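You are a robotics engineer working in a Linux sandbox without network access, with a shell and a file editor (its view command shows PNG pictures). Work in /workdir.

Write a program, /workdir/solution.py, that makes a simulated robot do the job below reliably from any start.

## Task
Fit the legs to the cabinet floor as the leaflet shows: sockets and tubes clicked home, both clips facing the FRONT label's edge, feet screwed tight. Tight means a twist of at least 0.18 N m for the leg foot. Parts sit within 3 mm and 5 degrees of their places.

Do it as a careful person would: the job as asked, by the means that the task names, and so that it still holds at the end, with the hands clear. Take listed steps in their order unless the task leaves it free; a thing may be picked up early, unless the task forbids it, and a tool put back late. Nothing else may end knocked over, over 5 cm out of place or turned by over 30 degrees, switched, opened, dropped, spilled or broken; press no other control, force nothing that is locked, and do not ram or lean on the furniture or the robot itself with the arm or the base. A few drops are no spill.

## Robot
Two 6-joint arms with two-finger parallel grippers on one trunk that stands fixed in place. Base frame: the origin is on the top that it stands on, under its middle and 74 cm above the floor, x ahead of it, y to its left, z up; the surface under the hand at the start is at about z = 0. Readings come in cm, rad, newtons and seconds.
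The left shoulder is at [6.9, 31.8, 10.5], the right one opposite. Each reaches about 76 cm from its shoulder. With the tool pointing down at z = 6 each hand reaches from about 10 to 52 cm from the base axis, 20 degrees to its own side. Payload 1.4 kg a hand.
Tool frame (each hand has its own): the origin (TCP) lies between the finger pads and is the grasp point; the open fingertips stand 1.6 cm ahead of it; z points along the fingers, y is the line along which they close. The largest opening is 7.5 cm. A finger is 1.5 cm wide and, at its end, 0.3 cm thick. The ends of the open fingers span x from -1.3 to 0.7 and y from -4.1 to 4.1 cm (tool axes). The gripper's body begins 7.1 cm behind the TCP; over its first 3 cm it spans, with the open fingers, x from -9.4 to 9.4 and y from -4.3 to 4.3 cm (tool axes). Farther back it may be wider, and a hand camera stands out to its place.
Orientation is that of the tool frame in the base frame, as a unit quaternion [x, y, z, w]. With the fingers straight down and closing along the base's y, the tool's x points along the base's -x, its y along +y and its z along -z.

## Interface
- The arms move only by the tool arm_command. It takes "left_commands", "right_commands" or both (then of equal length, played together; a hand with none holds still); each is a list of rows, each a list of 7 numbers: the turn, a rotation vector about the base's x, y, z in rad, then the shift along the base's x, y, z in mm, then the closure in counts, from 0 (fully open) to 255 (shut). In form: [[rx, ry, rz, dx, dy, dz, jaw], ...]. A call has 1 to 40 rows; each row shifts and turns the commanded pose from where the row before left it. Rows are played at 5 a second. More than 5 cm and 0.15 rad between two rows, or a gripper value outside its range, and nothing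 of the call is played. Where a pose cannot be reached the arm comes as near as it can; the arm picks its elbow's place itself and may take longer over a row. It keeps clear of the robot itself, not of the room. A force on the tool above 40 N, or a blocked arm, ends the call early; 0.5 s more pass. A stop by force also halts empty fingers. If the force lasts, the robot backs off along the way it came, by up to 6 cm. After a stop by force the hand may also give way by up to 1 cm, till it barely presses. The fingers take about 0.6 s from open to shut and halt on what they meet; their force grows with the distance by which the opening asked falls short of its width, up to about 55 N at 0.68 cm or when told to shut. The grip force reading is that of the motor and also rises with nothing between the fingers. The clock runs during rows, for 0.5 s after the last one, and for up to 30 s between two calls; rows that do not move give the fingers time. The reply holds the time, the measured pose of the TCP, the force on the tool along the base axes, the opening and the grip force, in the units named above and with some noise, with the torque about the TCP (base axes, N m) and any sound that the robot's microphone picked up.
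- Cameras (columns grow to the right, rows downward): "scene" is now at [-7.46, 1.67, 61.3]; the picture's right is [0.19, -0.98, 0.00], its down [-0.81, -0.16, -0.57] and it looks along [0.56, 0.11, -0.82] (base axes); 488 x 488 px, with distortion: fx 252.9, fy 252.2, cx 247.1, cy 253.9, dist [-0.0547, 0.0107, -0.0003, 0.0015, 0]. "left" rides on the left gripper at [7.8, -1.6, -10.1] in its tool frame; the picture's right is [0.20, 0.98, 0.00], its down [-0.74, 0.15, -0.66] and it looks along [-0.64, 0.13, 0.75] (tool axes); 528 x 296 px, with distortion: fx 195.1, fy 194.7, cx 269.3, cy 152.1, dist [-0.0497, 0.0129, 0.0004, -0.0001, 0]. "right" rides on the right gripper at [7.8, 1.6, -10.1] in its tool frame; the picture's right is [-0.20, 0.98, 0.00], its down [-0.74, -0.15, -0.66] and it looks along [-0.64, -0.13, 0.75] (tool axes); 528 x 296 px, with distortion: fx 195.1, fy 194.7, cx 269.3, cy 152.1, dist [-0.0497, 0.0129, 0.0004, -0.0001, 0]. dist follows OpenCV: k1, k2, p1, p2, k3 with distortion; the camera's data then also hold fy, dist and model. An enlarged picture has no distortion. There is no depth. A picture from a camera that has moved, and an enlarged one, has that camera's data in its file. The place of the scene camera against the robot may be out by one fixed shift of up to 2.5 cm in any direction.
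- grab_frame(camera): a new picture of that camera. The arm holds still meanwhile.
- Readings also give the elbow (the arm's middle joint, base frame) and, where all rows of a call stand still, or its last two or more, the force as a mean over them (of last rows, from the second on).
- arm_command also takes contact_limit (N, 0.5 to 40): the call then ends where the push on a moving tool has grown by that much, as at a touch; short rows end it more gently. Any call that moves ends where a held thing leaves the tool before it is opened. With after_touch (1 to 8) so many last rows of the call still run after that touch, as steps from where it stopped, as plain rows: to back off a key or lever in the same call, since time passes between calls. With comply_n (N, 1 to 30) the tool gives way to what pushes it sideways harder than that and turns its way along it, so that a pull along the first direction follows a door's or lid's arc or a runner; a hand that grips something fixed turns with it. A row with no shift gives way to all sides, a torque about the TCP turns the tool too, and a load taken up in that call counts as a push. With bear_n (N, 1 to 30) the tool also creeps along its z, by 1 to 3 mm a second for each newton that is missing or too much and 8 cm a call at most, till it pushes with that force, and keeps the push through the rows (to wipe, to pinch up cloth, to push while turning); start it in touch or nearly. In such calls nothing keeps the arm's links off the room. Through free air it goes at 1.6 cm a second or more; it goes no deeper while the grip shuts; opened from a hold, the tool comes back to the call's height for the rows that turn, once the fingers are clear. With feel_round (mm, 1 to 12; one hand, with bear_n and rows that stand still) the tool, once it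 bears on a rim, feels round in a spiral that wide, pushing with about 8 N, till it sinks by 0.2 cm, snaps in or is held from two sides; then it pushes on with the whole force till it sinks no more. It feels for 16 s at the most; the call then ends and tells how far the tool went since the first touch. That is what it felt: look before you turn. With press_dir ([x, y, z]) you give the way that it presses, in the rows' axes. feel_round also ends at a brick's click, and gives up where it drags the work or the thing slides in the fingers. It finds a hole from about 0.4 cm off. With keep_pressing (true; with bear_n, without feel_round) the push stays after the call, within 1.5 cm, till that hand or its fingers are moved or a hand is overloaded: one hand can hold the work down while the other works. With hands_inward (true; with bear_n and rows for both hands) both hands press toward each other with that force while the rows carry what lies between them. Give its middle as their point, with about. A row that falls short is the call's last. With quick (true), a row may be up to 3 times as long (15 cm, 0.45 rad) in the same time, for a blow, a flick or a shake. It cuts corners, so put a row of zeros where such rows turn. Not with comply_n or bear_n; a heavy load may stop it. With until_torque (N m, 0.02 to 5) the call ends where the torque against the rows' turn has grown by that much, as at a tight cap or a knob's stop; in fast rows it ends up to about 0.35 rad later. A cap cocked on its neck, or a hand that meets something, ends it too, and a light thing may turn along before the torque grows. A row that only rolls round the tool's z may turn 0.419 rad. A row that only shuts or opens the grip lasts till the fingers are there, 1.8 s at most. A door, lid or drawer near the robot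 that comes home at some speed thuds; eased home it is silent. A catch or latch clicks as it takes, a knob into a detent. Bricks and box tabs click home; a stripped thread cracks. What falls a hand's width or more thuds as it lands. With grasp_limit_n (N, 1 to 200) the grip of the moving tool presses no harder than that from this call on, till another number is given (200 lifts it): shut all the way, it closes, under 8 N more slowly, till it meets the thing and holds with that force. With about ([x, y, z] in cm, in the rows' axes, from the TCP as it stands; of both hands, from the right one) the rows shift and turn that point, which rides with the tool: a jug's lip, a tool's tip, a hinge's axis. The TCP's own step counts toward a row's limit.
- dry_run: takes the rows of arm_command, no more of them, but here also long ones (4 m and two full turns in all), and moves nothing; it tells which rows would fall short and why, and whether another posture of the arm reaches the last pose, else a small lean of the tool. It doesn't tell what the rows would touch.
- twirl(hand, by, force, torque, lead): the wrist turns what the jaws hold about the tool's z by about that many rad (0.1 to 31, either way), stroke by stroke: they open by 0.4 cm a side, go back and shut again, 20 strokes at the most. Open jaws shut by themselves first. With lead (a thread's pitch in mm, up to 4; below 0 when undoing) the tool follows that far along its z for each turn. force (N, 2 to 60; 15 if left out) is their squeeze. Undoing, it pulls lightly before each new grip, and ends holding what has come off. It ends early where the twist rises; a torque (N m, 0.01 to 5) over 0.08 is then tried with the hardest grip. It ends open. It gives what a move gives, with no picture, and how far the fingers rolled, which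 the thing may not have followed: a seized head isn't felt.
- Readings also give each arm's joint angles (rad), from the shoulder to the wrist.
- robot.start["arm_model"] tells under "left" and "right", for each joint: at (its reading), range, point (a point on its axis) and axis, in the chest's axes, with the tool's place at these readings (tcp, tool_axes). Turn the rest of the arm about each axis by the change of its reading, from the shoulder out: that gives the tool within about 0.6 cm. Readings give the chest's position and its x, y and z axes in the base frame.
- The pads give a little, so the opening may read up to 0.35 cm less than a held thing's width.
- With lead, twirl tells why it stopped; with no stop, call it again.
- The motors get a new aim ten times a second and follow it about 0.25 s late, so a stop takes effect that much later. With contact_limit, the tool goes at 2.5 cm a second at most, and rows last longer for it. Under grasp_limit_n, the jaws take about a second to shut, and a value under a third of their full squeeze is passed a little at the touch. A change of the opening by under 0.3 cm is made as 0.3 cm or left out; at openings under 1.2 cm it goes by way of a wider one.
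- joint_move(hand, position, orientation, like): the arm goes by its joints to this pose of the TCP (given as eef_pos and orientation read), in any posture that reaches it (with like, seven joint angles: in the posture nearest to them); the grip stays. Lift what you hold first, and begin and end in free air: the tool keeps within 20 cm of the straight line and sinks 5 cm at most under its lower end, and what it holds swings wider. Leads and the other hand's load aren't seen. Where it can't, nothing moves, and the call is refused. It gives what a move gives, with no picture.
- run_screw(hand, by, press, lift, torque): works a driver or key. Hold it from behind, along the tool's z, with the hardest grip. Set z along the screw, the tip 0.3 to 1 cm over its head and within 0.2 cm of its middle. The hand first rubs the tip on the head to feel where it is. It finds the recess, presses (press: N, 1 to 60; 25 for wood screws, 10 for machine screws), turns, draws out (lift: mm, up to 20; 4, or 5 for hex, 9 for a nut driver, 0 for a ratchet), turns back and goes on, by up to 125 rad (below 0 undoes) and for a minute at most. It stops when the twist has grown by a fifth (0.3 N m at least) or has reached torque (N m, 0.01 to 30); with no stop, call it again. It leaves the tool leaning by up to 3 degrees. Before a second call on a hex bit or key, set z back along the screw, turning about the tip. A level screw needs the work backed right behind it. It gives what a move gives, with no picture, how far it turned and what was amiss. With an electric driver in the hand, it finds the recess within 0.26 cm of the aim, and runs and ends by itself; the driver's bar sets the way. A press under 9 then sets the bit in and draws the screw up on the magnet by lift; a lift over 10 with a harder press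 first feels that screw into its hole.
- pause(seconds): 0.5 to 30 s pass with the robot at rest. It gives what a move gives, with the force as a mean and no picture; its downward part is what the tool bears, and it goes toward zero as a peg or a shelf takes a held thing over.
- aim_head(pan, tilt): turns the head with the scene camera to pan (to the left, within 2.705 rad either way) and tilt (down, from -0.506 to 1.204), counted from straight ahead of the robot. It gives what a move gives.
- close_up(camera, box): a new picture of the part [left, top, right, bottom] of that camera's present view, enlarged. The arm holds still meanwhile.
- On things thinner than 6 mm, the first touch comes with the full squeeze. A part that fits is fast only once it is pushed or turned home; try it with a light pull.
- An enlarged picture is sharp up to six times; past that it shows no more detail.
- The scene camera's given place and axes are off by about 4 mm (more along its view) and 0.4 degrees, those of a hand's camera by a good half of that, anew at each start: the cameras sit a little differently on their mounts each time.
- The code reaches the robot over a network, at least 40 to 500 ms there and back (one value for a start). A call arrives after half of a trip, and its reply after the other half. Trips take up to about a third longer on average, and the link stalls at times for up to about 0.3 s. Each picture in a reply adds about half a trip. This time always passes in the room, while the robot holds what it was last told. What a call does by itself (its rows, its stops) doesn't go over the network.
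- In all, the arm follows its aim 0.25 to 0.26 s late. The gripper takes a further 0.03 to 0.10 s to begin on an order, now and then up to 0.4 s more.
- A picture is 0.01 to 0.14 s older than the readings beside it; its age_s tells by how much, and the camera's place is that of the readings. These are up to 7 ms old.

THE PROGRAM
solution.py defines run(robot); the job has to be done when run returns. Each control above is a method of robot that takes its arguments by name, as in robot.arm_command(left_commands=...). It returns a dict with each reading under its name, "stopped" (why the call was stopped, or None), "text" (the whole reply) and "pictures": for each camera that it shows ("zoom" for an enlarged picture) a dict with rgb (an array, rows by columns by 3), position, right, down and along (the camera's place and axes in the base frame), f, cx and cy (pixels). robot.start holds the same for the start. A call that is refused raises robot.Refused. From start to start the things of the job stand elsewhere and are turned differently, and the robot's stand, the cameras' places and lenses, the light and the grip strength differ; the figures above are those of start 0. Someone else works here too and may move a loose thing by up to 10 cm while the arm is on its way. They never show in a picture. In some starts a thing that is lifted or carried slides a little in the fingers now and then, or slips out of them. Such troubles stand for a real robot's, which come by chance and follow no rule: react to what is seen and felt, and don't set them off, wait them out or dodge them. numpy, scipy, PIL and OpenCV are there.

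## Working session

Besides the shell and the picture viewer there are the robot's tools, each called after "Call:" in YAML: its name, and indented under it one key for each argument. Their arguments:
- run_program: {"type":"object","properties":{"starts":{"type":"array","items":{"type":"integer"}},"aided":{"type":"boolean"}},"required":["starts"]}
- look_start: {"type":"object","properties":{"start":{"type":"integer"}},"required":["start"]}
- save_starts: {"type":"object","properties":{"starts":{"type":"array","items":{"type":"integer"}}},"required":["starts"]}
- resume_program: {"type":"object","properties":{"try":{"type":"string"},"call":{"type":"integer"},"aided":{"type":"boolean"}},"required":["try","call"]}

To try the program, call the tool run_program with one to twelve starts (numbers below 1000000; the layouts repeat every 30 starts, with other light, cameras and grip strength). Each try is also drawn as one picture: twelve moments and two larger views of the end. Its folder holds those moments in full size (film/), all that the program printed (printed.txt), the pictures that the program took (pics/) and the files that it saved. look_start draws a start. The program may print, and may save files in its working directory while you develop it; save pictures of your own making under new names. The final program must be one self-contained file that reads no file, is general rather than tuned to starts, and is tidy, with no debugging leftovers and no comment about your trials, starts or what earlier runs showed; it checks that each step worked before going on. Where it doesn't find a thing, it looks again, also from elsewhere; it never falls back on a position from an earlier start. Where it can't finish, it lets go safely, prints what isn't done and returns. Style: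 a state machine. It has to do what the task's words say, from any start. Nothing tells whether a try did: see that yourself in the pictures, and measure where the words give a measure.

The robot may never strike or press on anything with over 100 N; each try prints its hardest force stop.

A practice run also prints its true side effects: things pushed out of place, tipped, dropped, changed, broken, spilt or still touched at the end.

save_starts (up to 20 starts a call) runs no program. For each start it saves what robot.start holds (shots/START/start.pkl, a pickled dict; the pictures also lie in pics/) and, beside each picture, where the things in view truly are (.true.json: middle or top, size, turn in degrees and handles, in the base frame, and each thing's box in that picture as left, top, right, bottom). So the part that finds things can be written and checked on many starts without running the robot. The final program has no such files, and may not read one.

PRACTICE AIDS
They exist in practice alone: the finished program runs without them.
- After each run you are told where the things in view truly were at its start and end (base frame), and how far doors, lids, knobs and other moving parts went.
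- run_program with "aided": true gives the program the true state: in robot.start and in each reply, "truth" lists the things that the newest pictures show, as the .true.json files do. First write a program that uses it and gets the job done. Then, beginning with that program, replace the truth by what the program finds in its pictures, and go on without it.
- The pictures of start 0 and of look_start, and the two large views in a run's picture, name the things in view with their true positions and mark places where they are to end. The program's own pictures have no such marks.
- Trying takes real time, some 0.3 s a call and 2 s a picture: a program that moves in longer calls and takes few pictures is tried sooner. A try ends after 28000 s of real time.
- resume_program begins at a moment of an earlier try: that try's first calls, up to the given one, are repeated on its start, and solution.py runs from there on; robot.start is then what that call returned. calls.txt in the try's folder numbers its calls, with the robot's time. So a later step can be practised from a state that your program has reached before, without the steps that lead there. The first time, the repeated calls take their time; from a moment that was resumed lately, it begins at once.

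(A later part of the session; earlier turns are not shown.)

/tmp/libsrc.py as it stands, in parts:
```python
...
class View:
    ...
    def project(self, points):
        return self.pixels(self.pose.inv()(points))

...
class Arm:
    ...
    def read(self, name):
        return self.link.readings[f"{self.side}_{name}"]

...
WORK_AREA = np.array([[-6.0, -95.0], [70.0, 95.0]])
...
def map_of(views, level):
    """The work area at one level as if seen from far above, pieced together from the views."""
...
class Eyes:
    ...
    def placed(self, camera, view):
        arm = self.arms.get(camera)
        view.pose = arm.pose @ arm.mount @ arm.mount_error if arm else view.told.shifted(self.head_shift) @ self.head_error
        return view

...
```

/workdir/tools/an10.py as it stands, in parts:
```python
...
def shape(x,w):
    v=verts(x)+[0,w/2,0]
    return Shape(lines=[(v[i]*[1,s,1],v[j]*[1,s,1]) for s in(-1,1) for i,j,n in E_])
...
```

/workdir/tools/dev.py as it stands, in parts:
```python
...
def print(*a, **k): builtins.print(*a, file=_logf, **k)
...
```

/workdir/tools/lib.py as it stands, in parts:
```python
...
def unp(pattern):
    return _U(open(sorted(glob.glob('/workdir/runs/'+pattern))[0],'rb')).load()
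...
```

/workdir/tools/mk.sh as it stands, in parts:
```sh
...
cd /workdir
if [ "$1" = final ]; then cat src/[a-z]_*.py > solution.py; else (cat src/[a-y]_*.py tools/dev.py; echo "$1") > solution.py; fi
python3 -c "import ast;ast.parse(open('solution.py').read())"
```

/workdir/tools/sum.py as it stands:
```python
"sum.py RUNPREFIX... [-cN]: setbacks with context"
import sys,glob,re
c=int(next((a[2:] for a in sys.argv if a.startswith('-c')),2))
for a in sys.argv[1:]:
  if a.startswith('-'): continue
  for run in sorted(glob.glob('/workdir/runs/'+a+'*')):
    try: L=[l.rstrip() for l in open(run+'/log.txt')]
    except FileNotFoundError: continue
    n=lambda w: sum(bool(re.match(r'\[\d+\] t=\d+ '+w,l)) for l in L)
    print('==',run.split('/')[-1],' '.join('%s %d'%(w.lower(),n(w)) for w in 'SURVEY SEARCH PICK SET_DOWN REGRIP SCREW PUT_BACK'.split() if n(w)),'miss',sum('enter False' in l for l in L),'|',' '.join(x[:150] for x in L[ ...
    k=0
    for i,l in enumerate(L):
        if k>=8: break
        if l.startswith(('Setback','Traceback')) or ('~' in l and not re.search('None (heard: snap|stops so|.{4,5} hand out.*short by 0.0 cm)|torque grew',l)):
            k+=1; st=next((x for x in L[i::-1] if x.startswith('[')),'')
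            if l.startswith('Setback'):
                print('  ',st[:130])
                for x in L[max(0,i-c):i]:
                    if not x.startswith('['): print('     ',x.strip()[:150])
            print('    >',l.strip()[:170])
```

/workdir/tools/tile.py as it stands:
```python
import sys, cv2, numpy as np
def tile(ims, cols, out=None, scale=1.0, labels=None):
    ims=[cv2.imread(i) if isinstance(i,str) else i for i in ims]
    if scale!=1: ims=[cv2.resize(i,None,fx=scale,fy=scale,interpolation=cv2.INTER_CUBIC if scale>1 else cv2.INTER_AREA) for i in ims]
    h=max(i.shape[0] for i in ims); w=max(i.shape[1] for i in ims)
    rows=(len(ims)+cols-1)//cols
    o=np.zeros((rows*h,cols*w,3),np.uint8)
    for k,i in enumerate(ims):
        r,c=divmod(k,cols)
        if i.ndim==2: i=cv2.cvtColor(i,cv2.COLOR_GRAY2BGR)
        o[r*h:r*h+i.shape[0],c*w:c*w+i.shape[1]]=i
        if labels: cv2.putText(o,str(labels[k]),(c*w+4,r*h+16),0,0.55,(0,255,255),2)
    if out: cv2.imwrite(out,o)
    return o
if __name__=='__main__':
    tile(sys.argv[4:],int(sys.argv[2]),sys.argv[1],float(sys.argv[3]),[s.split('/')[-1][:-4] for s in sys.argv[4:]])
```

Call:
run_program:
  starts: [4,11,34,41,49,42,30,32,33,35,37,43]
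  aided: true

```text
start 4: the program ran to its end; ended at 1184 s after 649 calls; force stops 0; side effects: none; picture: runs/037_start4/film.png
truly, at the start (base frame, cm): cabinet floor middle [32.0, -19.0, 1.1], turned -90.0 degrees; toe kick clip middle [50.2, 9.2, 0.9], turned -54.0 degrees; toe kick clip middle [43.3, 19.6, 0.9], turned -168.0 degrees; leg socket middle [21.3, 10.0, 1.9], turned -82.0 degrees; leg tube middle [21.8, -45.5, 2.1], turned 116.0 degrees; leg foot middle [16.7, -57.5, 2.3], turned -114.0 degrees; leg socket middle [25.1, 21.9, 1.9], turned -91.0 degrees; leg tube middle [30.9, -45.1, 4.4], turned -86.0 degrees; leg foot middle [50.8, -56.9, 2.3], turned 10.0 degrees; leg socket middle [34.3, 9.8, 1.9], turned 99.0 degrees; leg tube middle [39.0, -45.6, 4.4], turned -77.0 degrees; leg foot middle [12.4, -68.4, 2.3], turned -75.0 degrees; leg socket middle [33.1, 21.8, 1.9], turned 102.0 degrees; leg tube middle [47.8, -46.0, 2.1], turned -170.0 degrees; leg foot middle [39.9, -73.6, 2.3], turned -50.0 degrees; foot holder middle [34.5, -58.5, 1.1], turned -90.0 degrees
truly, at the end (base frame, cm): cabinet floor middle [31.9, -19.0, 1.1], turned -90.0 degrees; toe kick clip middle [23.6, -4.4, 7.7], turned -91.0 degrees; toe kick clip middle [23.6, -33.5, 7.7], turned -90.0 degrees; leg socket middle [39.9, -33.5, 3.0], turned -157.0 degrees; leg tube middle [39.9, -4.5, 6.8], turned 160.0 degrees; leg foot middle [24.4, -33.5, 10.9], turned -55.0 degrees; leg socket middle [24.4, -4.5, 3.0], turned -122.0 degrees; leg tube middle [24.4, -4.5, 6.8], turned 4.0 degrees; leg foot middle [39.9, -4.5, 10.9], turned 84.0 degrees; leg socket middle [24.4, -33.5, 3.0], turned -35.0 degrees; leg tube middle [39.9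, -33.5, 6.8], turned -63.0 degrees; leg foot middle [24.4, -4.5, 10.9], turned 59.0 degrees; leg socket middle [39.9, -4.5, 3.0], turned 101.0 degrees; leg tube middle [24.4, -33.5, 6.8], turned 179.0 degrees; leg foot middle [39.9, -33.5, 10.9], turned -7.0 degrees; foot holder middle [34.5, -58.5, 1.1], turned -90.0 degrees
t=1177 setbacks 0 fast 14

start 11: the program ran to its end; ended at 997 s after 590 calls; force stops 0; side effects: none; picture: runs/037_start11/film.png
truly, at the start (base frame, cm): cabinet floor middle [32.0, -19.0, 1.1], turned -90.0 degrees; toe kick clip middle [47.8, 11.3, 0.9], turned -85.0 degrees; toe kick clip middle [56.3, 18.6, 0.9], turned -134.0 degrees; leg socket middle [13.8, 8.9, 1.9], turned -127.0 degrees; leg tube middle [25.9, -46.5, 4.4], turned -85.0 degrees; leg foot middle [11.0, -44.5, 2.3], turned -48.0 degrees; leg socket middle [24.3, 13.1, 1.9], turned -102.0 degrees; leg tube middle [32.5, -46.5, 4.4], turned -84.0 degrees; leg foot middle [12.1, -64.0, 2.3], turned 135.0 degrees; leg socket middle [33.4, 10.7, 1.9], turned 40.0 degrees; leg tube middle [39.0, -45.8, 4.4], turned -90.0 degrees; leg foot middle [36.3, -71.1, 2.3], turned 58.0 degrees; leg socket middle [31.5, 23.2, 1.9], turned -96.0 degrees; leg tube middle [49.0, -46.4, 2.1], turned 67.0 degrees; leg foot middle [49.5, -62.8, 2.3], turned 81.0 degrees; foot holder middle [34.5, -58.5, 1.1], turned -90.0 degrees
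truly, at the end (base frame, cm): cabinet floor middle [31.9, -19.0, 1.1], turned -90.0 degrees; toe kick clip middle [23.7, -4.4, 7.7], turned -90.0 degrees; toe kick clip middle [23.7, -33.5, 7.7], turned -90.0 degrees; leg socket middle [39.9, -33.5, 3.0], turned 144.0 degrees; leg tube middle [39.9, -33.5, 6.8], turned -54.0 degrees; leg foot middle [24.4, -33.5, 10.9], turned -18.0 degrees; leg socket middle [39.9, -4.5, 3.0], turned -175.0 degrees; leg tube middle [24.4, -33.5, 6.8], turned -22.0 degrees; leg foot middle [24.4, -4.5, 10.9], turned -87.0 degrees; leg socket middle [24.4, -33.5, 3.0], turned -93.0 degrees; leg tube middle [24.4, -4.5, 6.8], turned -14.0 degrees; leg foot middle [39.9, -33.5, 10.9], turned 104.0 degrees; leg socket middle [24.4, -4.5, 3.0], turned -95.0 degrees; leg tube middle [39.9, -4.5, 6.8], turned 56.0 degrees; leg foot middle [39.9, -4.5, 10.9], turned 157.0 degrees; foot holder middle [34.5, -58.5, 1.1], turned -90.0 degrees
t=992 setbacks 0 fast 14

start 34: the program ran to its end; ended at 1246 s after 721 calls; force stops 0; side effects: none; picture: runs/037_start34/film.png
truly, at the start (base frame, cm): cabinet floor middle [32.0, -19.0, 1.1], turned -90.0 degrees; toe kick clip middle [50.2, 9.2, 0.9], turned -54.0 degrees; toe kick clip middle [43.3, 19.6, 0.9], turned -168.0 degrees; leg socket middle [21.3, 10.0, 1.9], turned -82.0 degrees; leg tube middle [21.8, -45.5, 2.1], turned 116.0 degrees; leg foot middle [16.7, -57.5, 2.3], turned -114.0 degrees; leg socket middle [25.1, 21.9, 1.9], turned -91.0 degrees; leg tube middle [30.9, -45.1, 4.4], turned -86.0 degrees; leg foot middle [50.8, -56.9, 2.3], turned 10.0 degrees; leg socket middle [34.3, 9.8, 1.9], turned 99.0 degrees; leg tube middle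 [39.0, -45.6, 4.4], turned -77.0 degrees; leg foot middle [12.4, -68.4, 2.3], turned -75.0 degrees; leg socket middle [33.1, 21.8, 1.9], turned 102.0 degrees; leg tube middle [47.8, -46.0, 2.1], turned -170.0 degrees; leg foot middle [39.9, -73.6, 2.3], turned -50.0 degrees; foot holder middle [34.5, -58.5, 1.1], turned -90.0 degrees
truly, at the end (base frame, cm): cabinet floor middle [31.9, -19.0, 1.1], turned -90.0 degrees; toe kick clip middle [23.7, -4.5, 7.7], turned -91.0 degrees; toe kick clip middle [23.7, -33.4, 7.7], turned -90.0 degrees; leg socket middle [39.9, -33.5, 3.0], turned -157.0 degrees; leg tube middle [39.9, -4.5, 6.8], turned 123.0 degrees; leg foot middle [24.4, -4.5, 10.9], turned 20.0 degrees; leg socket middle [24.4, -4.5, 3.0], turned -122.0 degrees; leg tube middle [39.9, -33.5, 6.8], turned -56.0 degrees; leg foot middle [39.9, -4.5, 10.9], turned 68.0 degrees; leg socket middle [24.4, -33.5, 3.0], turned -36.0 degrees; leg tube middle [24.4, -4.5, 6.8], turned -2.0 degrees; leg foot middle [24.4, -33.5, 10.9], turned -15.0 degrees; leg socket middle [39.9, -4.5, 3.0], turned 71.0 degrees; leg tube middle [24.4, -33.5, 6.8], turned 84.0 degrees; leg foot middle [39.9, -33.5, 10.9], turned -6.0 degrees; foot holder middle [34.5, -58.5, 1.1], turned -90.0 degrees
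t=1241 setbacks 1 fast 14

start 41: the program ran to its end; ended at 1008 s after 621 calls; force stops 0; side effects: none; picture: runs/037_start41/film.png
truly, at the start (base frame, cm): cabinet floor middle [32.0, -19.0, 1.1], turned -90.0 degrees; toe kick clip middle [47.8, 11.3, 0.9], turned -85.0 degrees; toe kick clip middle [56.3, 18.6, 0.9], turned -134.0 degrees; leg socket middle [13.8, 8.9, 1.9], turned -127.0 degrees; leg tube middle [25.9, -46.5, 4.4], turned -85.0 degrees; leg foot middle [11.0, -44.5, 2.3], turned -48.0 degrees; leg socket middle [24.3, 13.1, 1.9], turned -102.0 degrees; leg tube middle [32.5, -46.5, 4.4], turned -84.0 degrees; leg foot middle [12.1, -64.0, 2.3], turned 135.0 degrees; leg socket middle [33.4, 10.7, 1.9], turned 40.0 degrees; leg tube middle [39.0, -45.8, 4.4], turned -90.0 degrees; leg foot middle [36.3, -71.1, 2.3], turned 58.0 degrees; leg socket middle [31.5, 23.2, 1.9], turned -96.0 degrees; leg tube middle [49.0, -46.4, 2.1], turned 67.0 degrees; leg foot middle [49.5, -62.8, 2.3], turned 81.0 degrees; foot holder middle [34.5, -58.5, 1.1], turned -90.0 degrees
truly, at the end (base frame, cm): cabinet floor middle [31.9, -19.0, 1.1], turned -90.0 degrees; toe kick clip middle [23.7, -4.5, 7.7], turned -90.0 degrees; toe kick clip middle [23.7, -33.5, 7.7], turned -90.0 degrees; leg socket middle [39.9, -33.5, 3.0], turned 82.0 degrees; leg tube middle [24.4, -4.5, 6.8], turned 9.0 degrees; leg foot middle [24.4, -33.5, 10.9], turned -17.0 degrees; leg socket middle [24.4, -33.5, 3.0], turned -101.0 degrees; leg tube middle [39.9, -33.5, 6.8], turned -67.0 degrees; leg foot middle [39.9, -33.5, 10.9], turned -148.0 degrees; leg socket middle [39.9, -4.5, 3.0], turned 71.0 degrees; leg tube middle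 [24.4, -33.5, 6.8], turned -29.0 degrees; leg foot middle [24.4, -4.5, 10.9], turned 166.0 degrees; leg socket middle [24.4, -4.5, 3.0], turned -95.0 degrees; leg tube middle [39.9, -4.5, 6.8], turned 139.0 degrees; leg foot middle [39.9, -4.5, 10.9], turned 157.0 degrees; foot holder middle [34.5, -58.5, 1.1], turned -90.0 degrees
t=1004 setbacks 1 fast 14

start 49: the program ran to its end; ended at 1019 s after 585 calls; force stops 0; side effects: none; picture: runs/037_start49/film.png
truly, at the start (base frame, cm): cabinet floor middle [32.0, -19.0, 1.1], turned -90.0 degrees; toe kick clip middle [45.0, 8.8, 0.9], turned -53.0 degrees; toe kick clip middle [57.7, 9.3, 0.9], turned -18.0 degrees; leg socket middle [23.6, 11.2, 1.9], turned -99.0 degrees; leg tube middle [18.4, -47.9, 2.1], turned 87.0 degrees; leg foot middle [48.3, -59.0, 2.3], turned 160.0 degrees; leg socket middle [13.7, 14.1, 1.9], turned -96.0 degrees; leg tube middle [27.1, -46.8, 4.4], turned -86.0 degrees; leg foot middle [14.1, -62.0, 2.3], turned -172.0 degrees; leg socket middle [35.2, 9.9, 1.9], turned -101.0 degrees; leg tube middle [38.0, -45.7, 4.4], turned -108.0 degrees; leg foot middle [53.1, -46.6, 2.3], turned 2.0 degrees; leg socket middle [28.3, 24.1, 1.9], turned 71.0 degrees; leg tube middle [45.5, -44.8, 4.4], turned -89.0 degrees; foot holder middle [34.5, -58.5, 1.1], turned -90.0 degrees
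truly, at the end (base frame, cm): cabinet floor middle [31.9, -19.0, 1.1], turned -90.0 degrees; toe kick clip middle [23.6, -4.4, 7.7], turned -90.0 degrees; toe kick clip middle [23.7, -33.5, 7.7], turned -90.0 degrees; leg socket middle [39.9, -33.5, 3.0], turned -174.0 degrees; leg tube middle [39.9, -4.5, 6.8], turned -140.0 degrees; leg foot middle [24.4, -33.5, 10.9], turned 161.0 degrees; leg socket middle [39.9, -4.5, 3.0], turned -141.0 degrees; leg tube middle [24.4, -33.5, 6.8], turned -11.0 degrees; leg foot middle [24.4, -4.5, 10.9], turned -36.0 degrees; leg socket middle [24.4, -33.5, 3.0], turned -101.0 degrees; leg tube middle [24.4, -4.5, 6.8], turned -32.0 degrees; leg foot middle [39.9, -33.5, 10.9], turned 17.0 degrees; leg socket middle [24.4, -4.5, 3.0], turned 71.0 degrees; leg tube middle [39.9, -33.5, 6.8], turned -73.0 degrees; leg foot middle [39.9, -4.5, 10.9], turned -115.0 degrees; foot holder middle [34.5, -58.5, 1.1], turned -90.0 degrees
t=1014 setbacks 0 fast 14

start 42: the program ran to its end; ended at 990 s after 580 calls; force stops 0; side effects: none; picture: runs/037_start42/film.png
truly, at the start (base frame, cm): cabinet floor middle [32.0, 21.0, 1.1], turned -90.0 degrees; toe kick clip middle [56.3, 48.0, 0.9], turned 109.0 degrees; toe kick clip middle [45.9, 62.2, 0.9], turned -130.0 degrees; leg socket middle [25.9, 48.2, 1.9], turned -93.0 degrees; leg tube middle [25.6, -5.8, 2.1], turned 28.0 degrees; leg foot middle [36.8, -32.3, 2.3], turned 102.0 degrees; leg socket middle [16.3, 51.6, 1.9], turned -66.0 degrees; leg tube middle [33.1, -6.7, 4.4], turned -87.0 degrees; leg foot middle [54.1, -16.6, 2.3], turned -56.0 degrees; leg socket middle [33.6, 48.8, 1.9], turned -91.0 degrees; leg tube middle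 [39.1, -6.1, 4.4], turned -89.0 degrees; leg foot middle [9.9, -1.4, 2.3], turned -124.0 degrees; leg socket middle [22.6, 60.2, 1.9], turned -97.0 degrees; leg tube middle [51.1, -6.3, 4.4], turned -107.0 degrees; leg foot middle [13.4, -17.2, 2.3], turned 13.0 degrees; foot holder middle [34.5, -18.5, 1.1], turned -90.0 degrees
truly, at the end (base frame, cm): cabinet floor middle [31.9, 21.0, 1.1], turned -90.0 degrees; toe kick clip middle [23.6, 6.5, 7.7], turned -91.0 degrees; toe kick clip middle [23.6, 35.5, 7.7], turned -91.0 degrees; leg socket middle [39.9, 35.5, 3.0], turned -76.0 degrees; leg tube middle [39.9, 6.5, 6.8], turned 104.0 degrees; leg foot middle [24.4, 6.5, 10.9], turned 162.0 degrees; leg socket middle [24.4, 6.5, 3.0], turned -126.0 degrees; leg tube middle [24.4, 35.5, 6.8], turned -70.0 degrees; leg foot middle [39.9, 6.5, 10.9], turned -24.0 degrees; leg socket middle [24.4, 35.5, 3.0], turned -150.0 degrees; leg tube middle [39.9, 35.5, 6.8], turned 2.0 degrees; leg foot middle [24.4, 35.5, 10.9], turned -65.0 degrees; leg socket middle [39.9, 6.5, 3.0], turned 160.0 degrees; leg tube middle [24.4, 6.5, 6.8], turned -16.0 degrees; leg foot middle [39.9, 35.5, 10.9], turned 104.0 degrees; polishing cloth middle [12.6, -70.1, 0.0], its own corners [[-4.0, -55.4, 0.1], [-2.1, -85.6, 0.1], [28.2, -84.3, 0.1], [26.3, -54.1, 0.1]], 100% lying open
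t=985 setbacks 0 fast 14

start 30: the program ran to its end; ended at 929 s after 548 calls; force stops 0; side effects: cab foot1 is still touched; picture: runs/037_start30/film.png
truly, at the start (base frame, cm): cabinet floor middle [32.0, 21.0, 1.1], turned -90.0 degrees; toe kick clip middle [51.9, 47.6, 0.9], turned -55.0 degrees; toe kick clip middle [54.1, 59.2, 0.9], turned 138.0 degrees; leg socket middle [19.4, 50.9, 1.9], turned 71.0 degrees; leg tube middle [14.5, 5.3, 2.1], turned 108.0 degrees; leg foot middle [26.4, -33.5, 2.3], turned 7.0 degrees; leg socket middle [27.1, 64.6, 1.9], turned -88.0 degrees; leg tube middle [32.5, -7.3, 4.4], turned -105.0 degrees; leg foot middle [11.2, -13.7, 2.3], turned 25.0 degrees; leg socket middle [32.8, 47.3, 1.9], turned -88.0 degrees; leg tube middle [39.4, -4.9, 4.4], turned -99.0 degrees; leg foot middle [53.2, -10.2, 2.3], turned 92.0 degrees; leg socket middle [30.7, 55.7, 1.9], turned -69.0 degrees; leg tube middle [45.8, -4.8, 4.4], turned -89.0 degrees; leg foot middle [54.5, -21.9, 2.3], turned 148.0 degrees; foot holder middle [34.5, -18.5, 1.1], turned -90.0 degrees
truly, at the end (base frame, cm): cabinet floor middle [32.0, 21.0, 1.1], turned -90.0 degrees; toe kick clip middle [23.7, 6.4, 7.7], turned -90.0 degrees; toe kick clip middle [23.6, 35.5, 7.7], turned -90.0 degrees; leg socket middle [39.9, 35.5, 3.0], turned 72.0 degrees; leg tube middle [40.0, 6.5, 6.8], turned 148.0 degrees; leg foot middle [23.9, 5.9, 16.4], turned 67.0 degrees; leg socket middle [40.0, 6.5, 3.0], turned -178.0 degrees; leg tube middle [39.9, 35.5, 6.8], turned -15.0 degrees; leg socket middle [24.5, 6.5, 3.0], turned -118.0 degrees; leg tube middle [24.4, 35.5, 6.8], turned 6.0 degrees; leg foot middle [39.9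, 35.5, 10.9], turned 138.0 degrees; leg socket middle [24.4, 35.5, 3.0], turned -143.0 degrees; leg tube middle [24.5, 6.5, 6.8], turned -103.0 degrees; leg foot middle [40.0, 6.5, 10.9], turned 176.0 degrees; foot holder middle [34.5, -18.5, 1.1], turned -90.0 degrees; leg leaflet middle [59.6, 20.8, 13.3], turned -88.0 degrees
  builtins.print(int(a.side == 'left'), len(path), int(a.jaw > 250), *np.r_[a.angles, e[-1] - e[0], a.angles - before, a.aim - a.motor_angles, a.angles - path[-1]].round(4), file=_dragf)
                                                                                                                         ~~~~~~^~~~~~~~~~~~~~~~
TypeError: unsupported operand type(s) for -: 'NoneType' and 'float'

start 32: the program ran to its end; ended at 1558 s after 1024 calls; force stops 0; side effects: none; picture: runs/037_start32/film.png
truly, at the start (base frame, cm): cabinet floor middle [32.0, -19.0, 1.1], turned -90.0 degrees; toe kick clip middle [46.9, 7.9, 0.9], turned -84.0 degrees; toe kick clip middle [33.7, 11.4, 0.9], turned -148.0 degrees; leg socket middle [13.3, 9.1, 1.9], turned -4.0 degrees; leg tube middle [23.8, -46.2, 4.4], turned -84.0 degrees; leg foot middle [23.1, -70.6, 2.3], turned 13.0 degrees; leg socket middle [15.0, 19.6, 1.9], turned -115.0 degrees; leg tube middle [31.8, -45.9, 4.4], turned -95.0 degrees; leg foot middle [52.1, -70.6, 2.3], turned -129.0 degrees; leg socket middle [24.4, 9.1, 1.9], turned -17.0 degrees; leg tube middle [40.0, -44.0, 2.1], turned 26.0 degrees; leg foot middle [61.4, -51.7, 2.3], turned 11.0 degrees; leg socket middle [29.1, 22.0, 1.9], turned -76.0 degrees; leg tube middle [49.8, -45.6, 4.4], turned -83.0 degrees; leg foot middle [20.7, -59.0, 2.3], turned 74.0 degrees; foot holder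 middle [34.5, -58.5, 1.1], turned -90.0 degrees
truly, at the end (base frame, cm): cabinet floor middle [32.0, -19.0, 1.1], turned -90.0 degrees; toe kick clip middle [23.7, -4.6, 7.7], turned -90.0 degrees; toe kick clip middle [23.7, -33.5, 7.7], turned -90.0 degrees; leg socket middle [40.0, -33.5, 3.0], turned -111.0 degrees; leg tube middle [40.0, -33.5, 6.8], turned -39.0 degrees; leg foot middle [40.0, -33.5, 10.9], turned 72.0 degrees; leg socket middle [24.5, -33.5, 3.0], turned 123.0 degrees; leg tube middle [24.5, -4.5, 6.8], turned -6.0 degrees; leg foot middle [40.0, -4.5, 10.9], turned -55.0 degrees; leg socket middle [40.0, -4.5, 3.0], turned -48.0 degrees; leg tube middle [40.0, -4.5, 6.8], turned 111.0 degrees; leg foot middle [70.3, -47.1, 2.0], turned 2.0 degrees; leg socket middle [24.5, -4.5, 3.0], turned -123.0 degrees; leg tube middle [24.5, -33.5, 6.8], turned -143.0 degrees; leg foot middle [24.5, -4.5, 10.9], turned -167.0 degrees
t=1557 setbacks 25 fast 13

start 33: the program ran to its end; ended at 1077 s after 646 calls; force stops 0; side effects: none; picture: runs/037_start33/film.png
truly, at the start (base frame, cm): cabinet floor middle [32.0, -19.0, 1.1], turned -90.0 degrees; toe kick clip middle [44.4, 10.1, 0.9], turned 40.0 degrees; toe kick clip middle [53.9, 18.0, 0.9], turned -170.0 degrees; leg socket middle [18.5, 8.4, 1.9], turned -102.0 degrees; leg tube middle [24.8, -45.8, 4.4], turned -86.0 degrees; leg foot middle [10.5, -47.8, 2.3], turned 24.0 degrees; leg socket middle [24.2, 18.6, 1.9], turned -157.0 degrees; leg tube middle [32.6, -44.6, 4.4], turned -97.0 degrees; leg foot middle [50.6, -57.8, 2.3], turned 69.0 degrees; leg socket middle [30.0, 9.1, 1.9], turned -90.0 degrees; leg tube middle [39.0, -45.7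, 4.4], turned -87.0 degrees; leg foot middle [22.6, -63.9, 2.3], turned 124.0 degrees; leg socket middle [36.1, 18.7, 1.9], turned -90.0 degrees; leg tube middle [50.8, -45.9, 2.1], turned 100.0 degrees; leg foot middle [50.2, -69.9, 2.3], turned 161.0 degrees; foot holder middle [34.5, -58.5, 1.1], turned -90.0 degrees
truly, at the end (base frame, cm): cabinet floor middle [31.9, -19.0, 1.1], turned -90.0 degrees; toe kick clip middle [23.7, -33.5, 7.7], turned -90.0 degrees; toe kick clip middle [23.7, -4.5, 7.7], turned -90.0 degrees; leg socket middle [24.4, -33.5, 3.0], turned 166.0 degrees; leg tube middle [24.4, -33.5, 6.8], turned -12.0 degrees; leg foot middle [24.5, -4.5, 10.9], turned -171.0 degrees; leg socket middle [24.5, -4.5, 3.0], turned 173.0 degrees; leg tube middle [39.9, -33.5, 6.8], turned -67.0 degrees; leg foot middle [39.9, -33.5, 10.9], turned 100.0 degrees; leg socket middle [39.9, -33.5, 3.0], turned -150.0 degrees; leg tube middle [24.5, -4.5, 6.8], turned -11.0 degrees; leg foot middle [24.4, -33.5, 10.9], turned 169.0 degrees; leg socket middle [40.0, -4.5, 3.0], turned -91.0 degrees; leg tube middle [40.0, -4.5, 6.8], turned -106.0 degrees; leg foot middle [40.0, -4.5, 10.9], turned -123.0 degrees; foot holder middle [34.5, -58.5, 1.1], turned -90.0 degrees
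t=1072 setbacks 1 fast 14

start 35: the program ran to its end; ended at 988 s after 605 calls; force stops 0; side effects: none; picture: runs/037_start35/film.png
truly, at the start (base frame, cm): cabinet floor middle [32.0, -19.0, 1.1], turned -90.0 degrees; toe kick clip middle [44.4, 11.4, 0.9], turned -35.0 degrees; toe kick clip middle [49.3, 21.2, 0.9], turned -65.0 degrees; leg socket middle [24.5, 7.8, 1.9], turned -97.0 degrees; leg tube middle [16.8, -45.4, 4.4], turned -101.0 degrees; leg foot middle [58.0, -46.1, 2.3], turned -97.0 degrees; leg socket middle [14.8, 14.1, 1.9], turned -83.0 degrees; leg tube middle [31.5, -45.7, 4.4], turned -94.0 degrees; leg foot middle [9.6, -54.9, 2.3], turned -157.0 degrees; leg socket middle [35.0, 10.9, 1.9], turned -96.0 degrees; leg tube middle [38.6, -46.8, 2.1], turned 137.0 degrees; leg foot middle [18.7, -71.5, 2.3], turned 71.0 degrees; leg socket middle [24.2, 20.3, 1.9], turned -76.0 degrees; leg tube middle [47.0, -48.3, 4.4], turned -75.0 degrees; leg foot middle [50.5, -66.8, 2.3], turned -150.0 degrees; foot holder middle [34.5, -58.5, 1.1], turned -90.0 degrees
truly, at the end (base frame, cm): cabinet floor middle [31.9, -19.0, 1.1], turned -90.0 degrees; toe kick clip middle [23.7, -33.5, 7.7], turned -90.0 degrees; toe kick clip middle [23.6, -4.5, 7.7], turned -91.0 degrees; leg socket middle [39.9, -33.5, 3.0], turned -172.0 degrees; leg tube middle [24.4, -4.5, 6.8], turned 6.0 degrees; leg foot middle [24.4, -4.5, 10.9], turned -22.0 degrees; leg socket middle [24.4, -33.5, 3.0], turned 143.0 degrees; leg tube middle [39.9, -33.5, 6.8], turned -63.0 degrees; leg foot middle [39.9, -33.5, 10.9], turned -81.0 degrees; leg socket middle [39.9, -4.5, 3.0], turned -80.0 degrees; leg tube middle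 [39.9, -4.5, 6.8], turned -165.0 degrees; leg foot middle [24.4, -33.5, 10.9], turned 131.0 degrees; leg socket middle [24.4, -4.5, 3.0], turned -105.0 degrees; leg tube middle [24.4, -33.5, 6.8], turned -120.0 degrees; leg foot middle [39.9, -4.5, 10.9], turned -74.0 degrees; foot holder middle [34.5, -58.5, 1.1], turned -90.0 degrees
t=984 setbacks 0 fast 14

start 37: the program ran to its end; ended at 1096 s after 614 calls; force stops 0; side effects: none; picture: runs/037_start37/film.png
truly, at the start (base frame, cm): cabinet floor middle [27.0, -19.0, 1.1], turned -90.0 degrees; toe kick clip middle [46.6, 9.1, 0.9], turned -44.0 degrees; toe kick clip middle [38.9, 25.0, 0.9], turned -131.0 degrees; leg socket middle [18.2, 11.1, 1.9], turned -82.0 degrees; leg tube middle [20.2, -46.5, 4.4], turned -89.0 degrees; leg socket middle [13.1, 19.3, 1.9], turned 78.0 degrees; leg tube middle [27.6, -47.9, 4.4], turned -90.0 degrees; leg foot middle [11.9, -50.7, 2.3], turned -79.0 degrees; leg socket middle [31.3, 9.0, 1.9], turned -96.0 degrees; leg tube middle [35.3, -45.2, 4.4], turned -91.0 degrees; leg foot middle [1.1, -57.1, 2.3], turned -17.0 degrees; leg socket middle [26.6, 25.4, 1.9], turned 149.0 degrees; leg tube middle [41.0, -45.8, 4.4], turned -90.0 degrees; leg foot middle [42.5, -54.0, 2.3], turned -118.0 degrees; foot holder middle [29.5, -58.5, 1.1], turned -90.0 degrees; leg leaflet middle [54.6, -23.3, 13.3], turned -89.0 degrees
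truly, at the end (base frame, cm): cabinet floor middle [27.0, -19.0, 1.1], turned -90.0 degrees; toe kick clip middle [18.8, -4.5, 7.7], turned -89.0 degrees; toe kick clip middle [18.8, -33.5, 7.7], turned -92.0 degrees; leg socket middle [35.0, -33.5, 3.0], turned -158.0 degrees; leg tube middle [35.0, -33.5, 6.8], turned -46.0 degrees; leg foot middle [35.0, -4.5, 10.9], turned 123.0 degrees; leg socket middle [19.5, -4.5, 3.0], turned 77.0 degrees; leg tube middle [19.5, -33.5, 6.8], turned -15.0 degrees; leg foot middle [19.5, -4.5, 10.9], turned 55.0 degrees; leg socket middle [19.5, -33.5, 3.0], turned -6.0 degrees; leg tube middle [19.5, -4.5, 6.8], turned -1.0 degrees; leg foot middle [19.5, -33.5, 10.9], turned 116.0 degrees; leg socket middle [35.0, -4.5, 3.0], turned 119.0 degrees; leg tube middle [35.0, -4.5, 6.8], turned -15.0 degrees; leg foot middle [35.0, -33.5, 10.9], turned -88.0 degrees; foot holder middle [29.5, -58.5, 1.1], turned -90.0 degrees
t=1090 setbacks 0 fast 14

start 43: the program ran to its end; ended at 574 s after 377 calls; force stops 0; side effects: none; picture: runs/037_start43/film.png
truly, at the start (base frame, cm): cabinet floor middle [32.0, 21.0, 1.1], turned -90.0 degrees; toe kick clip middle [42.7, 48.8, 0.9], turned -70.0 degrees; toe kick clip middle [43.4, 58.6, 0.9], turned -162.0 degrees; leg socket middle [18.0, 49.3, 1.9], turned -121.0 degrees; leg tube middle [14.9, -4.3, 4.4], turned -122.0 degrees; leg foot middle [17.0, -26.4, 2.3], turned -104.0 degrees; leg socket middle [12.4, 58.9, 1.9], turned -87.0 degrees; leg tube middle [26.8, -5.7, 4.4], turned -82.0 degrees; leg foot middle [56.8, -21.2, 2.3], turned -152.0 degrees; leg socket middle [29.5, 49.4, 1.9], turned -99.0 degrees; leg tube middle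 [33.2, -4.7, 4.4], turned -90.0 degrees; leg foot middle [30.5, -27.5, 2.3], turned -19.0 degrees; leg socket middle [28.4, 59.3, 1.9], turned -97.0 degrees; leg tube middle [52.4, -4.1, 2.1], turned -174.0 degrees; leg foot middle [25.4, -13.7, 2.3], turned -48.0 degrees; foot holder middle [34.5, -18.5, 1.1], turned -90.0 degrees
truly, at the end (base frame, cm): cabinet floor middle [32.0, 21.0, 1.1], turned -90.0 degrees; toe kick clip middle [23.7, 6.5, 7.7], turned -90.0 degrees; toe kick clip middle [23.7, 35.5, 7.7], turned -89.0 degrees; leg tube middle [40.0, 35.5, 6.8], turned -31.0 degrees; leg foot middle [17.0, -26.4, 2.3], turned -104.0 degrees; leg socket middle [24.5, 6.5, 3.0], turned 90.0 degrees; leg foot middle [56.8, -21.2, 2.3], turned -152.0 degrees; leg socket middle [40.0, 35.5, 3.0], turned -84.0 degrees; leg tube middle [24.5, 6.5, 6.8], turned -90.0 degrees; leg foot middle [30.5, -27.5, 2.3], turned -19.0 degrees; leg socket middle [24.5, 35.5, 3.0], turned -97.0 degrees; leg tube middle [24.5, 35.5, 6.8], turned -114.0 degrees; leg foot middle [40.0, 35.5, 10.9], turned 12.0 degrees; foot holder middle [34.5, -18.5, 1.1], turned -90.0 degrees; polishing cloth middle [12.6, -70.1, 0.0], its own corners [[-4.0, -55.4, 0.1], [-2.1, -85.6, 0.1], [28.2, -84.3, 0.1], [26.3, -54.1, 0.1]], 100% lying open
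  builtins.print(int(a.side == 'left'), len(path), int(a.jaw > 250), *np.r_[a.angles, e[-1] - e[0], a.angles - before, a.aim - a.motor_angles, a.angles - path[-1]].round(4), file=_dragf)
                                                                                                                         ~~~~~~^~~~~~~~~~~~~~~~
TypeError: unsupported operand type(s) for -: 'NoneType' and 'float'
```

```bash
cd /workdir && python3 - <<'E'
s=open('tools/dev.py').read()
s=s.replace("""    builtins.print(int(a.side == 'left'), len(path)""","""    if a.aim is None: return print('      ~ resync after follow', len(path), _N[0], (a.angles - path[-1]).round(3))
    builtins.print(int(a.side == 'left'), len(path)""")
open('tools/dev.py','w').write(s)
s=open('tools/sum.py').read()
s=s.replace("None (heard: snap|stops so|.{4,5} hand out.*short by 0.0 cm)|torque grew","None (heard: snap|stops so)|torque grew")
open('tools/sum.py','w').write(s)
E
python3 tools/sum.py 037 | cut -c1-220
```

```text
== 037_start11 survey 1 pick 17 set_down 2 regrip 1 screw 4 miss 0 | Done: all four legs are fitted. END t=992 setbacks 0 cpu 95
== 037_start30 survey 1 pick 15 set_down 1 regrip 1 screw 3 miss 0 | TypeError: unsupported operand type(s) for -: 'NoneType' and 'float' 
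    > Traceback (most recent call last):
    > ~~~~~~~^^^^^^^^^^^^
    > ~~~~~~~~~~~^^^^^^^^^^^^^^^^^^^^^^^^^^^^^^^^^^^^^^^^^^^^^^^^^^^^^^^^^^^^^^^^^^^^^^^^^^^^^^^^^^^^^^
    > ~~~~~~~~~~^^^^^^^^^^^^^^^^^^^^^^^^^^^^^^^^^^^^^^^^^^^^^^^^^^^^^^^^^^^^^^^^^^^^^^^
    > ~~~~~~^~~~~~~~~~~~~~~~
== 037_start32 survey 25 pick 16 set_down 2 regrip 1 screw 3 miss 0 | Not done: the front right foot. END t=1557 setbacks 25 cpu 373
   [356] t=551 PICK right the back left foot at [ 60.7 -52.6   2.3] tilt 0 grasp 44 w5.2 tool 44 stand None
      part m0.23 n306 [ 5.4 -0.4 14.3 -0.   0.2  0. ] (1) f069
      part m0.69 n290 [ 0.3  8.1  0.8  0.   0.2 36.5] (1) f070
    > Setback: no hand can bring the foot at [ 69.9 -48.5   2.1] to its seat
   [547] t=912 SCREW the back right foot
      site m0.80 n587 [-2.7 -1.9 -1.6 -0.6  0.2 -0.1] (1) f096 o0.97/134
      seated m0.74 n358 [ 0.1 -0.3  0.6  0.2  0.  -0. ] (3) f097
    > Setback: no hand can bring the foot at [ 69.8 -48.2   2. ] to its seat
   [606] t=1024 TAKE_STOCK
      board [ 31.96 -19.58   2.  ] -0.016 leaflet [ 49.62 -18.95  -0.  ] holder [ 34.05 -58.87   2.2 ]
      [('foot', 69.8, -48.2, 63, 0.54)] cpu 9.5
    > Setback: no hand can bring the foot at [ 69.8 -48.2   2. ] to its seat
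   [625] t=1048 TAKE_STOCK
      board [ 31.95 -19.58   2.  ] -0.016 leaflet [ 49.64 -18.9   -0.  ] holder [ 34.03 -58.86   2.2 ]
      [('foot', 69.8, -48.2, 63, 0.52)] cpu 9.7
    > Setback: no hand can bring the foot at [ 69.8 -48.2   2. ] to its seat
   [644] t=1072 TAKE_STOCK
      board [ 31.96 -19.58   2.  ] -0.015 leaflet [ 49.63 -18.94   0.  ] holder [ 34.01 -58.87   2.2 ]
      [('foot', 69.8, -48.2, 63, 0.54)] cpu 11.2
    > Setback: no hand can bring the foot at [ 69.8 -48.2   2. ] to its seat
   [663] t=1097 TAKE_STOCK
      board [ 31.96 -19.58   2.  ] -0.016 leaflet [ 49.64 -18.91   0.  ] holder [ 34.   -58.86   2.2 ]
      [('foot', 69.8, -48.2, 63, 0.5)] cpu 9.0
    > Setback: no hand can bring the foot at [ 69.8 -48.2   2. ] to its seat
   [682] t=1121 TAKE_STOCK
      board [ 31.96 -19.58   2.  ] -0.016 leaflet [ 49.63 -18.92   0.  ] holder [ 34.02 -58.86   2.2 ]
      [('foot', 69.8, -48.2, 63, 0.52)] cpu 9.7
    > Setback: no hand can bring the foot at [ 69.8 -48.2   2. ] to its seat
   [701] t=1145 TAKE_STOCK
      board [ 31.96 -19.58   2.  ] -0.016 leaflet [ 49.62 -18.9   -0.  ] holder [ 34.01 -58.85   2.2 ]
      [('foot', 69.8, -48.2, 63, 0.52)] cpu 10.0
    > Setback: no hand can bring the foot at [ 69.8 -48.2   2. ] to its seat
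== 037_start33 survey 2 pick 18 set_down 2 regrip 1 screw 4 miss 0 | Done: all four legs are fitted. END t=1072 setbacks 1 cpu 115
   [281] t=417 PICK left the front left clip at [54.2 17.8  0.9] tilt 0 grasp 10 w4.4 tool 10 stand None
      settle [-0.5 -1.2 -0.2 -0.  -0.2 -0.3]
      settle [-1.  -1.  -1.   0.   0.3  0.1]
    > Setback: the left hand closed to 0.0 cm, not to 4.38 cm
== 037_start34 survey 2 pick 21 set_down 4 regrip 2 screw 4 miss 0 | Done: all four legs are fitted. END t=1241 setbacks 1 cpu 184
    > ~ 294 476.7 arm_command stopped in row 9 (right hand): the held thing left the tool; the commanded pose is now the measured one stopped in row 9 (right hand): the held th
   [293] t=474 CARRY
      ~ 294 476.7 arm_command stopped in row 9 (right hand): the held thing left the tool; the commanded pose is now the measured one stopped in row 9 (righ
    > Setback: the right arm was stopped: stopped in row 9 (right hand): the held thing left the tool; the commanded pose is now the measured one
== 037_start35 survey 1 pick 16 set_down 2 regrip 1 screw 4 miss 0 | Done: all four legs are fitted. END t=984 setbacks 0 cpu 108
== 037_start37 survey 1 search 1 pick 15 set_down 1 screw 4 miss 0 | Done: all four legs are fitted. END t=1090 setbacks 0 cpu 101
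== 037_start4 survey 1 pick 18 set_down 3 regrip 2 screw 4 miss 2 | Done: all four legs are fitted. END t=1177 setbacks 0 cpu 117
== 037_start41 survey 2 pick 17 set_down 1 regrip 1 screw 4 miss 0 | Done: all four legs are fitted. END t=1004 setbacks 1 cpu 117
    > ~ 162 240.9 arm_command stopped in row 5 (right hand): the held thing left the tool; the commanded pose is now the measured one stopped in row 5 (right hand): the held th
   [155] t=224 PICK right the back left tube at [ 49.9 -45.5   2.1] tilt 84 grasp 60 w3.4 tool 24 stand [20.19 21.79  1.67]
      grip F[2.3, -1.2, 5.7] M[-0.02, 0.08, -0.02] w3.31
      ~ 162 240.9 arm_command stopped in row 5 (right hand): the held thing left the tool; the commanded pose is now the measured one stopped in row 5 (righ
    > Setback: the right arm was stopped: stopped in row 5 (right hand): the held thing left the tool; the commanded pose is now the measured one
== 037_start42 survey 1 pick 17 set_down 1 regrip 1 screw 4 miss 0 | Done: all four legs are fitted. END t=985 setbacks 0 cpu 101
== 037_start43 survey 1 pick 13 set_down 1 regrip 1 screw 1 miss 0 | TypeError: unsupported operand type(s) for -: 'NoneType' and 'float' 
    > ~ 377 574.2 arm_command None left hand out of reach, approached as far as the arm can: row 1 (row 1: the arm would meet the other arm; short by 1.4 cm and 0.052 rad)
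    > Traceback (most recent call last):
    > ~~~~~~~^^^^^^^^^^^^
    > ~~~~~~~~~~~~~^^^^^^
    > ~~~~~~~~~~~~~~^^^^^^^^^^^^^^^^^^^^^^^^^^^^^
    > ~~~~~~~~~~~~~~~^^^^^^^^^^^^^^^^^^^^^^^^^^^^^^^^^^^^^^^^^^^^^^^^^^^^^^^^^^^^^^^^^^^^
    > ~~~~~~~~~~~^^^^^^^^^^^^^^^^^^^^^^^^^^^^^^^^^^^^^^^
    > ~~~~~~^~~~~~~~~~~~~~~~
== 037_start49 survey 1 pick 16 set_down 2 regrip 1 screw 4 miss 0 | Done: all four legs are fitted. END t=1014 setbacks 0 cpu 97
```

```bash
cd /workdir/tools && cat > t24.py <<'E'
from lib import *
import glob
f=sorted(glob.glob('../runs/037_start32/stock*.pkl'))[2]; _,j=unp(f[8:]); W=j.world
ws=[j.eyes.placed('scene',v) for v in j.wides]
old=WORK_AREA.copy(); WORK_AREA[1,0]=100
m=map_of(ws,0.0); im=m.rgb[...,::-1].copy(); im=cv2.resize(im,None,fx=2,fy=2)
for x in (60,70,80):
    u=m.project(np.array([x,0,0.]))*2; cv2.line(im,(0,int(u[1])),(40,int(u[1])),(0,0,255),1); cv2.putText(im,str(x),(42,int(u[1])),0,.5,(0,0,255))
t=[v for s,v in j.tiles if s[0]>30][3].rgb[...,::-1]; t2=cv2.imread('../runs/037_start32/f070_part.png')
h=im.shape[0]
cv2.imwrite('/tmp/a.png',np.hstack([im,cv2.resize(t,(h,h))]))
E
python3 t24.py; grep -n -B3 -A3 '~ 377' ../runs/037_start43/log.txt | cut -c1-200;  grep -B6 'Traceback' ../runs/037_start30/log.txt | cut -c1-200; grep -A9 'Traceback' ../runs/037_start30/log.txt | cut -c1-150
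```

```text
244-     seated m0.72 n353 [-0.2  0.1 -0.7 -0.   0.   0. ] (3) f067
245-[372] t=564 PICK left the front left foot at [ 16.4 -26.3   2.3] tilt 0 grasp 52 w5.2 tool 52 stand None
246-     part m0.58 n297 [-5.9 -2.2  7.6 -0.9  0.7 -0. ] (1) f068
247:      ~ 377 574.2 arm_command None left hand out of reach, approached as far as the arm can: row 1 (row 1: the arm would meet the other arm; short by 1.4 cm and 0.052 rad)
248-Traceback (most recent call last):
249-  File "solution.py", line 2421, in run
250-    job = Job(robot); job.run(job.survey)
[537] t=905 PICK right the front right foot at [ 27.1 -33.2   2.3] tilt 0 grasp 20 w5.2 tool 20 stand None
     part m0.84 n304 [ 3.8 -3.7 -0.3 -0.2  0.7  0. ] (1) f085
     settle [ 0.5 -2.2  2.4 -0.5 -0.9 -0.4]
     settle [-0.1 -0.8 -0.5  0.1  0.4 -0.2]
     grip F[-1.2, -0.8, -0.9] M[-0.08, -0.02, -0.04] w5.21
[547] t=925 CARRY 
Traceback (most recent call last):
Traceback (most recent call last):
  File "solution.py", line 2421, in run
    job = Job(robot); job.run(job.survey)
                      ~~~~~~~^^^^^^^^^^^^
  File "solution.py", line 1809, in run
    state = state()
  File "solution.py", line 2401, in w
    r = fn(self)
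  File "solution.py", line 2052, in carry
    self.travel(arm, arm.angles_for(tool.shifted(UP * (3.0 if self.stand else part.kind.depth + 2))))
```

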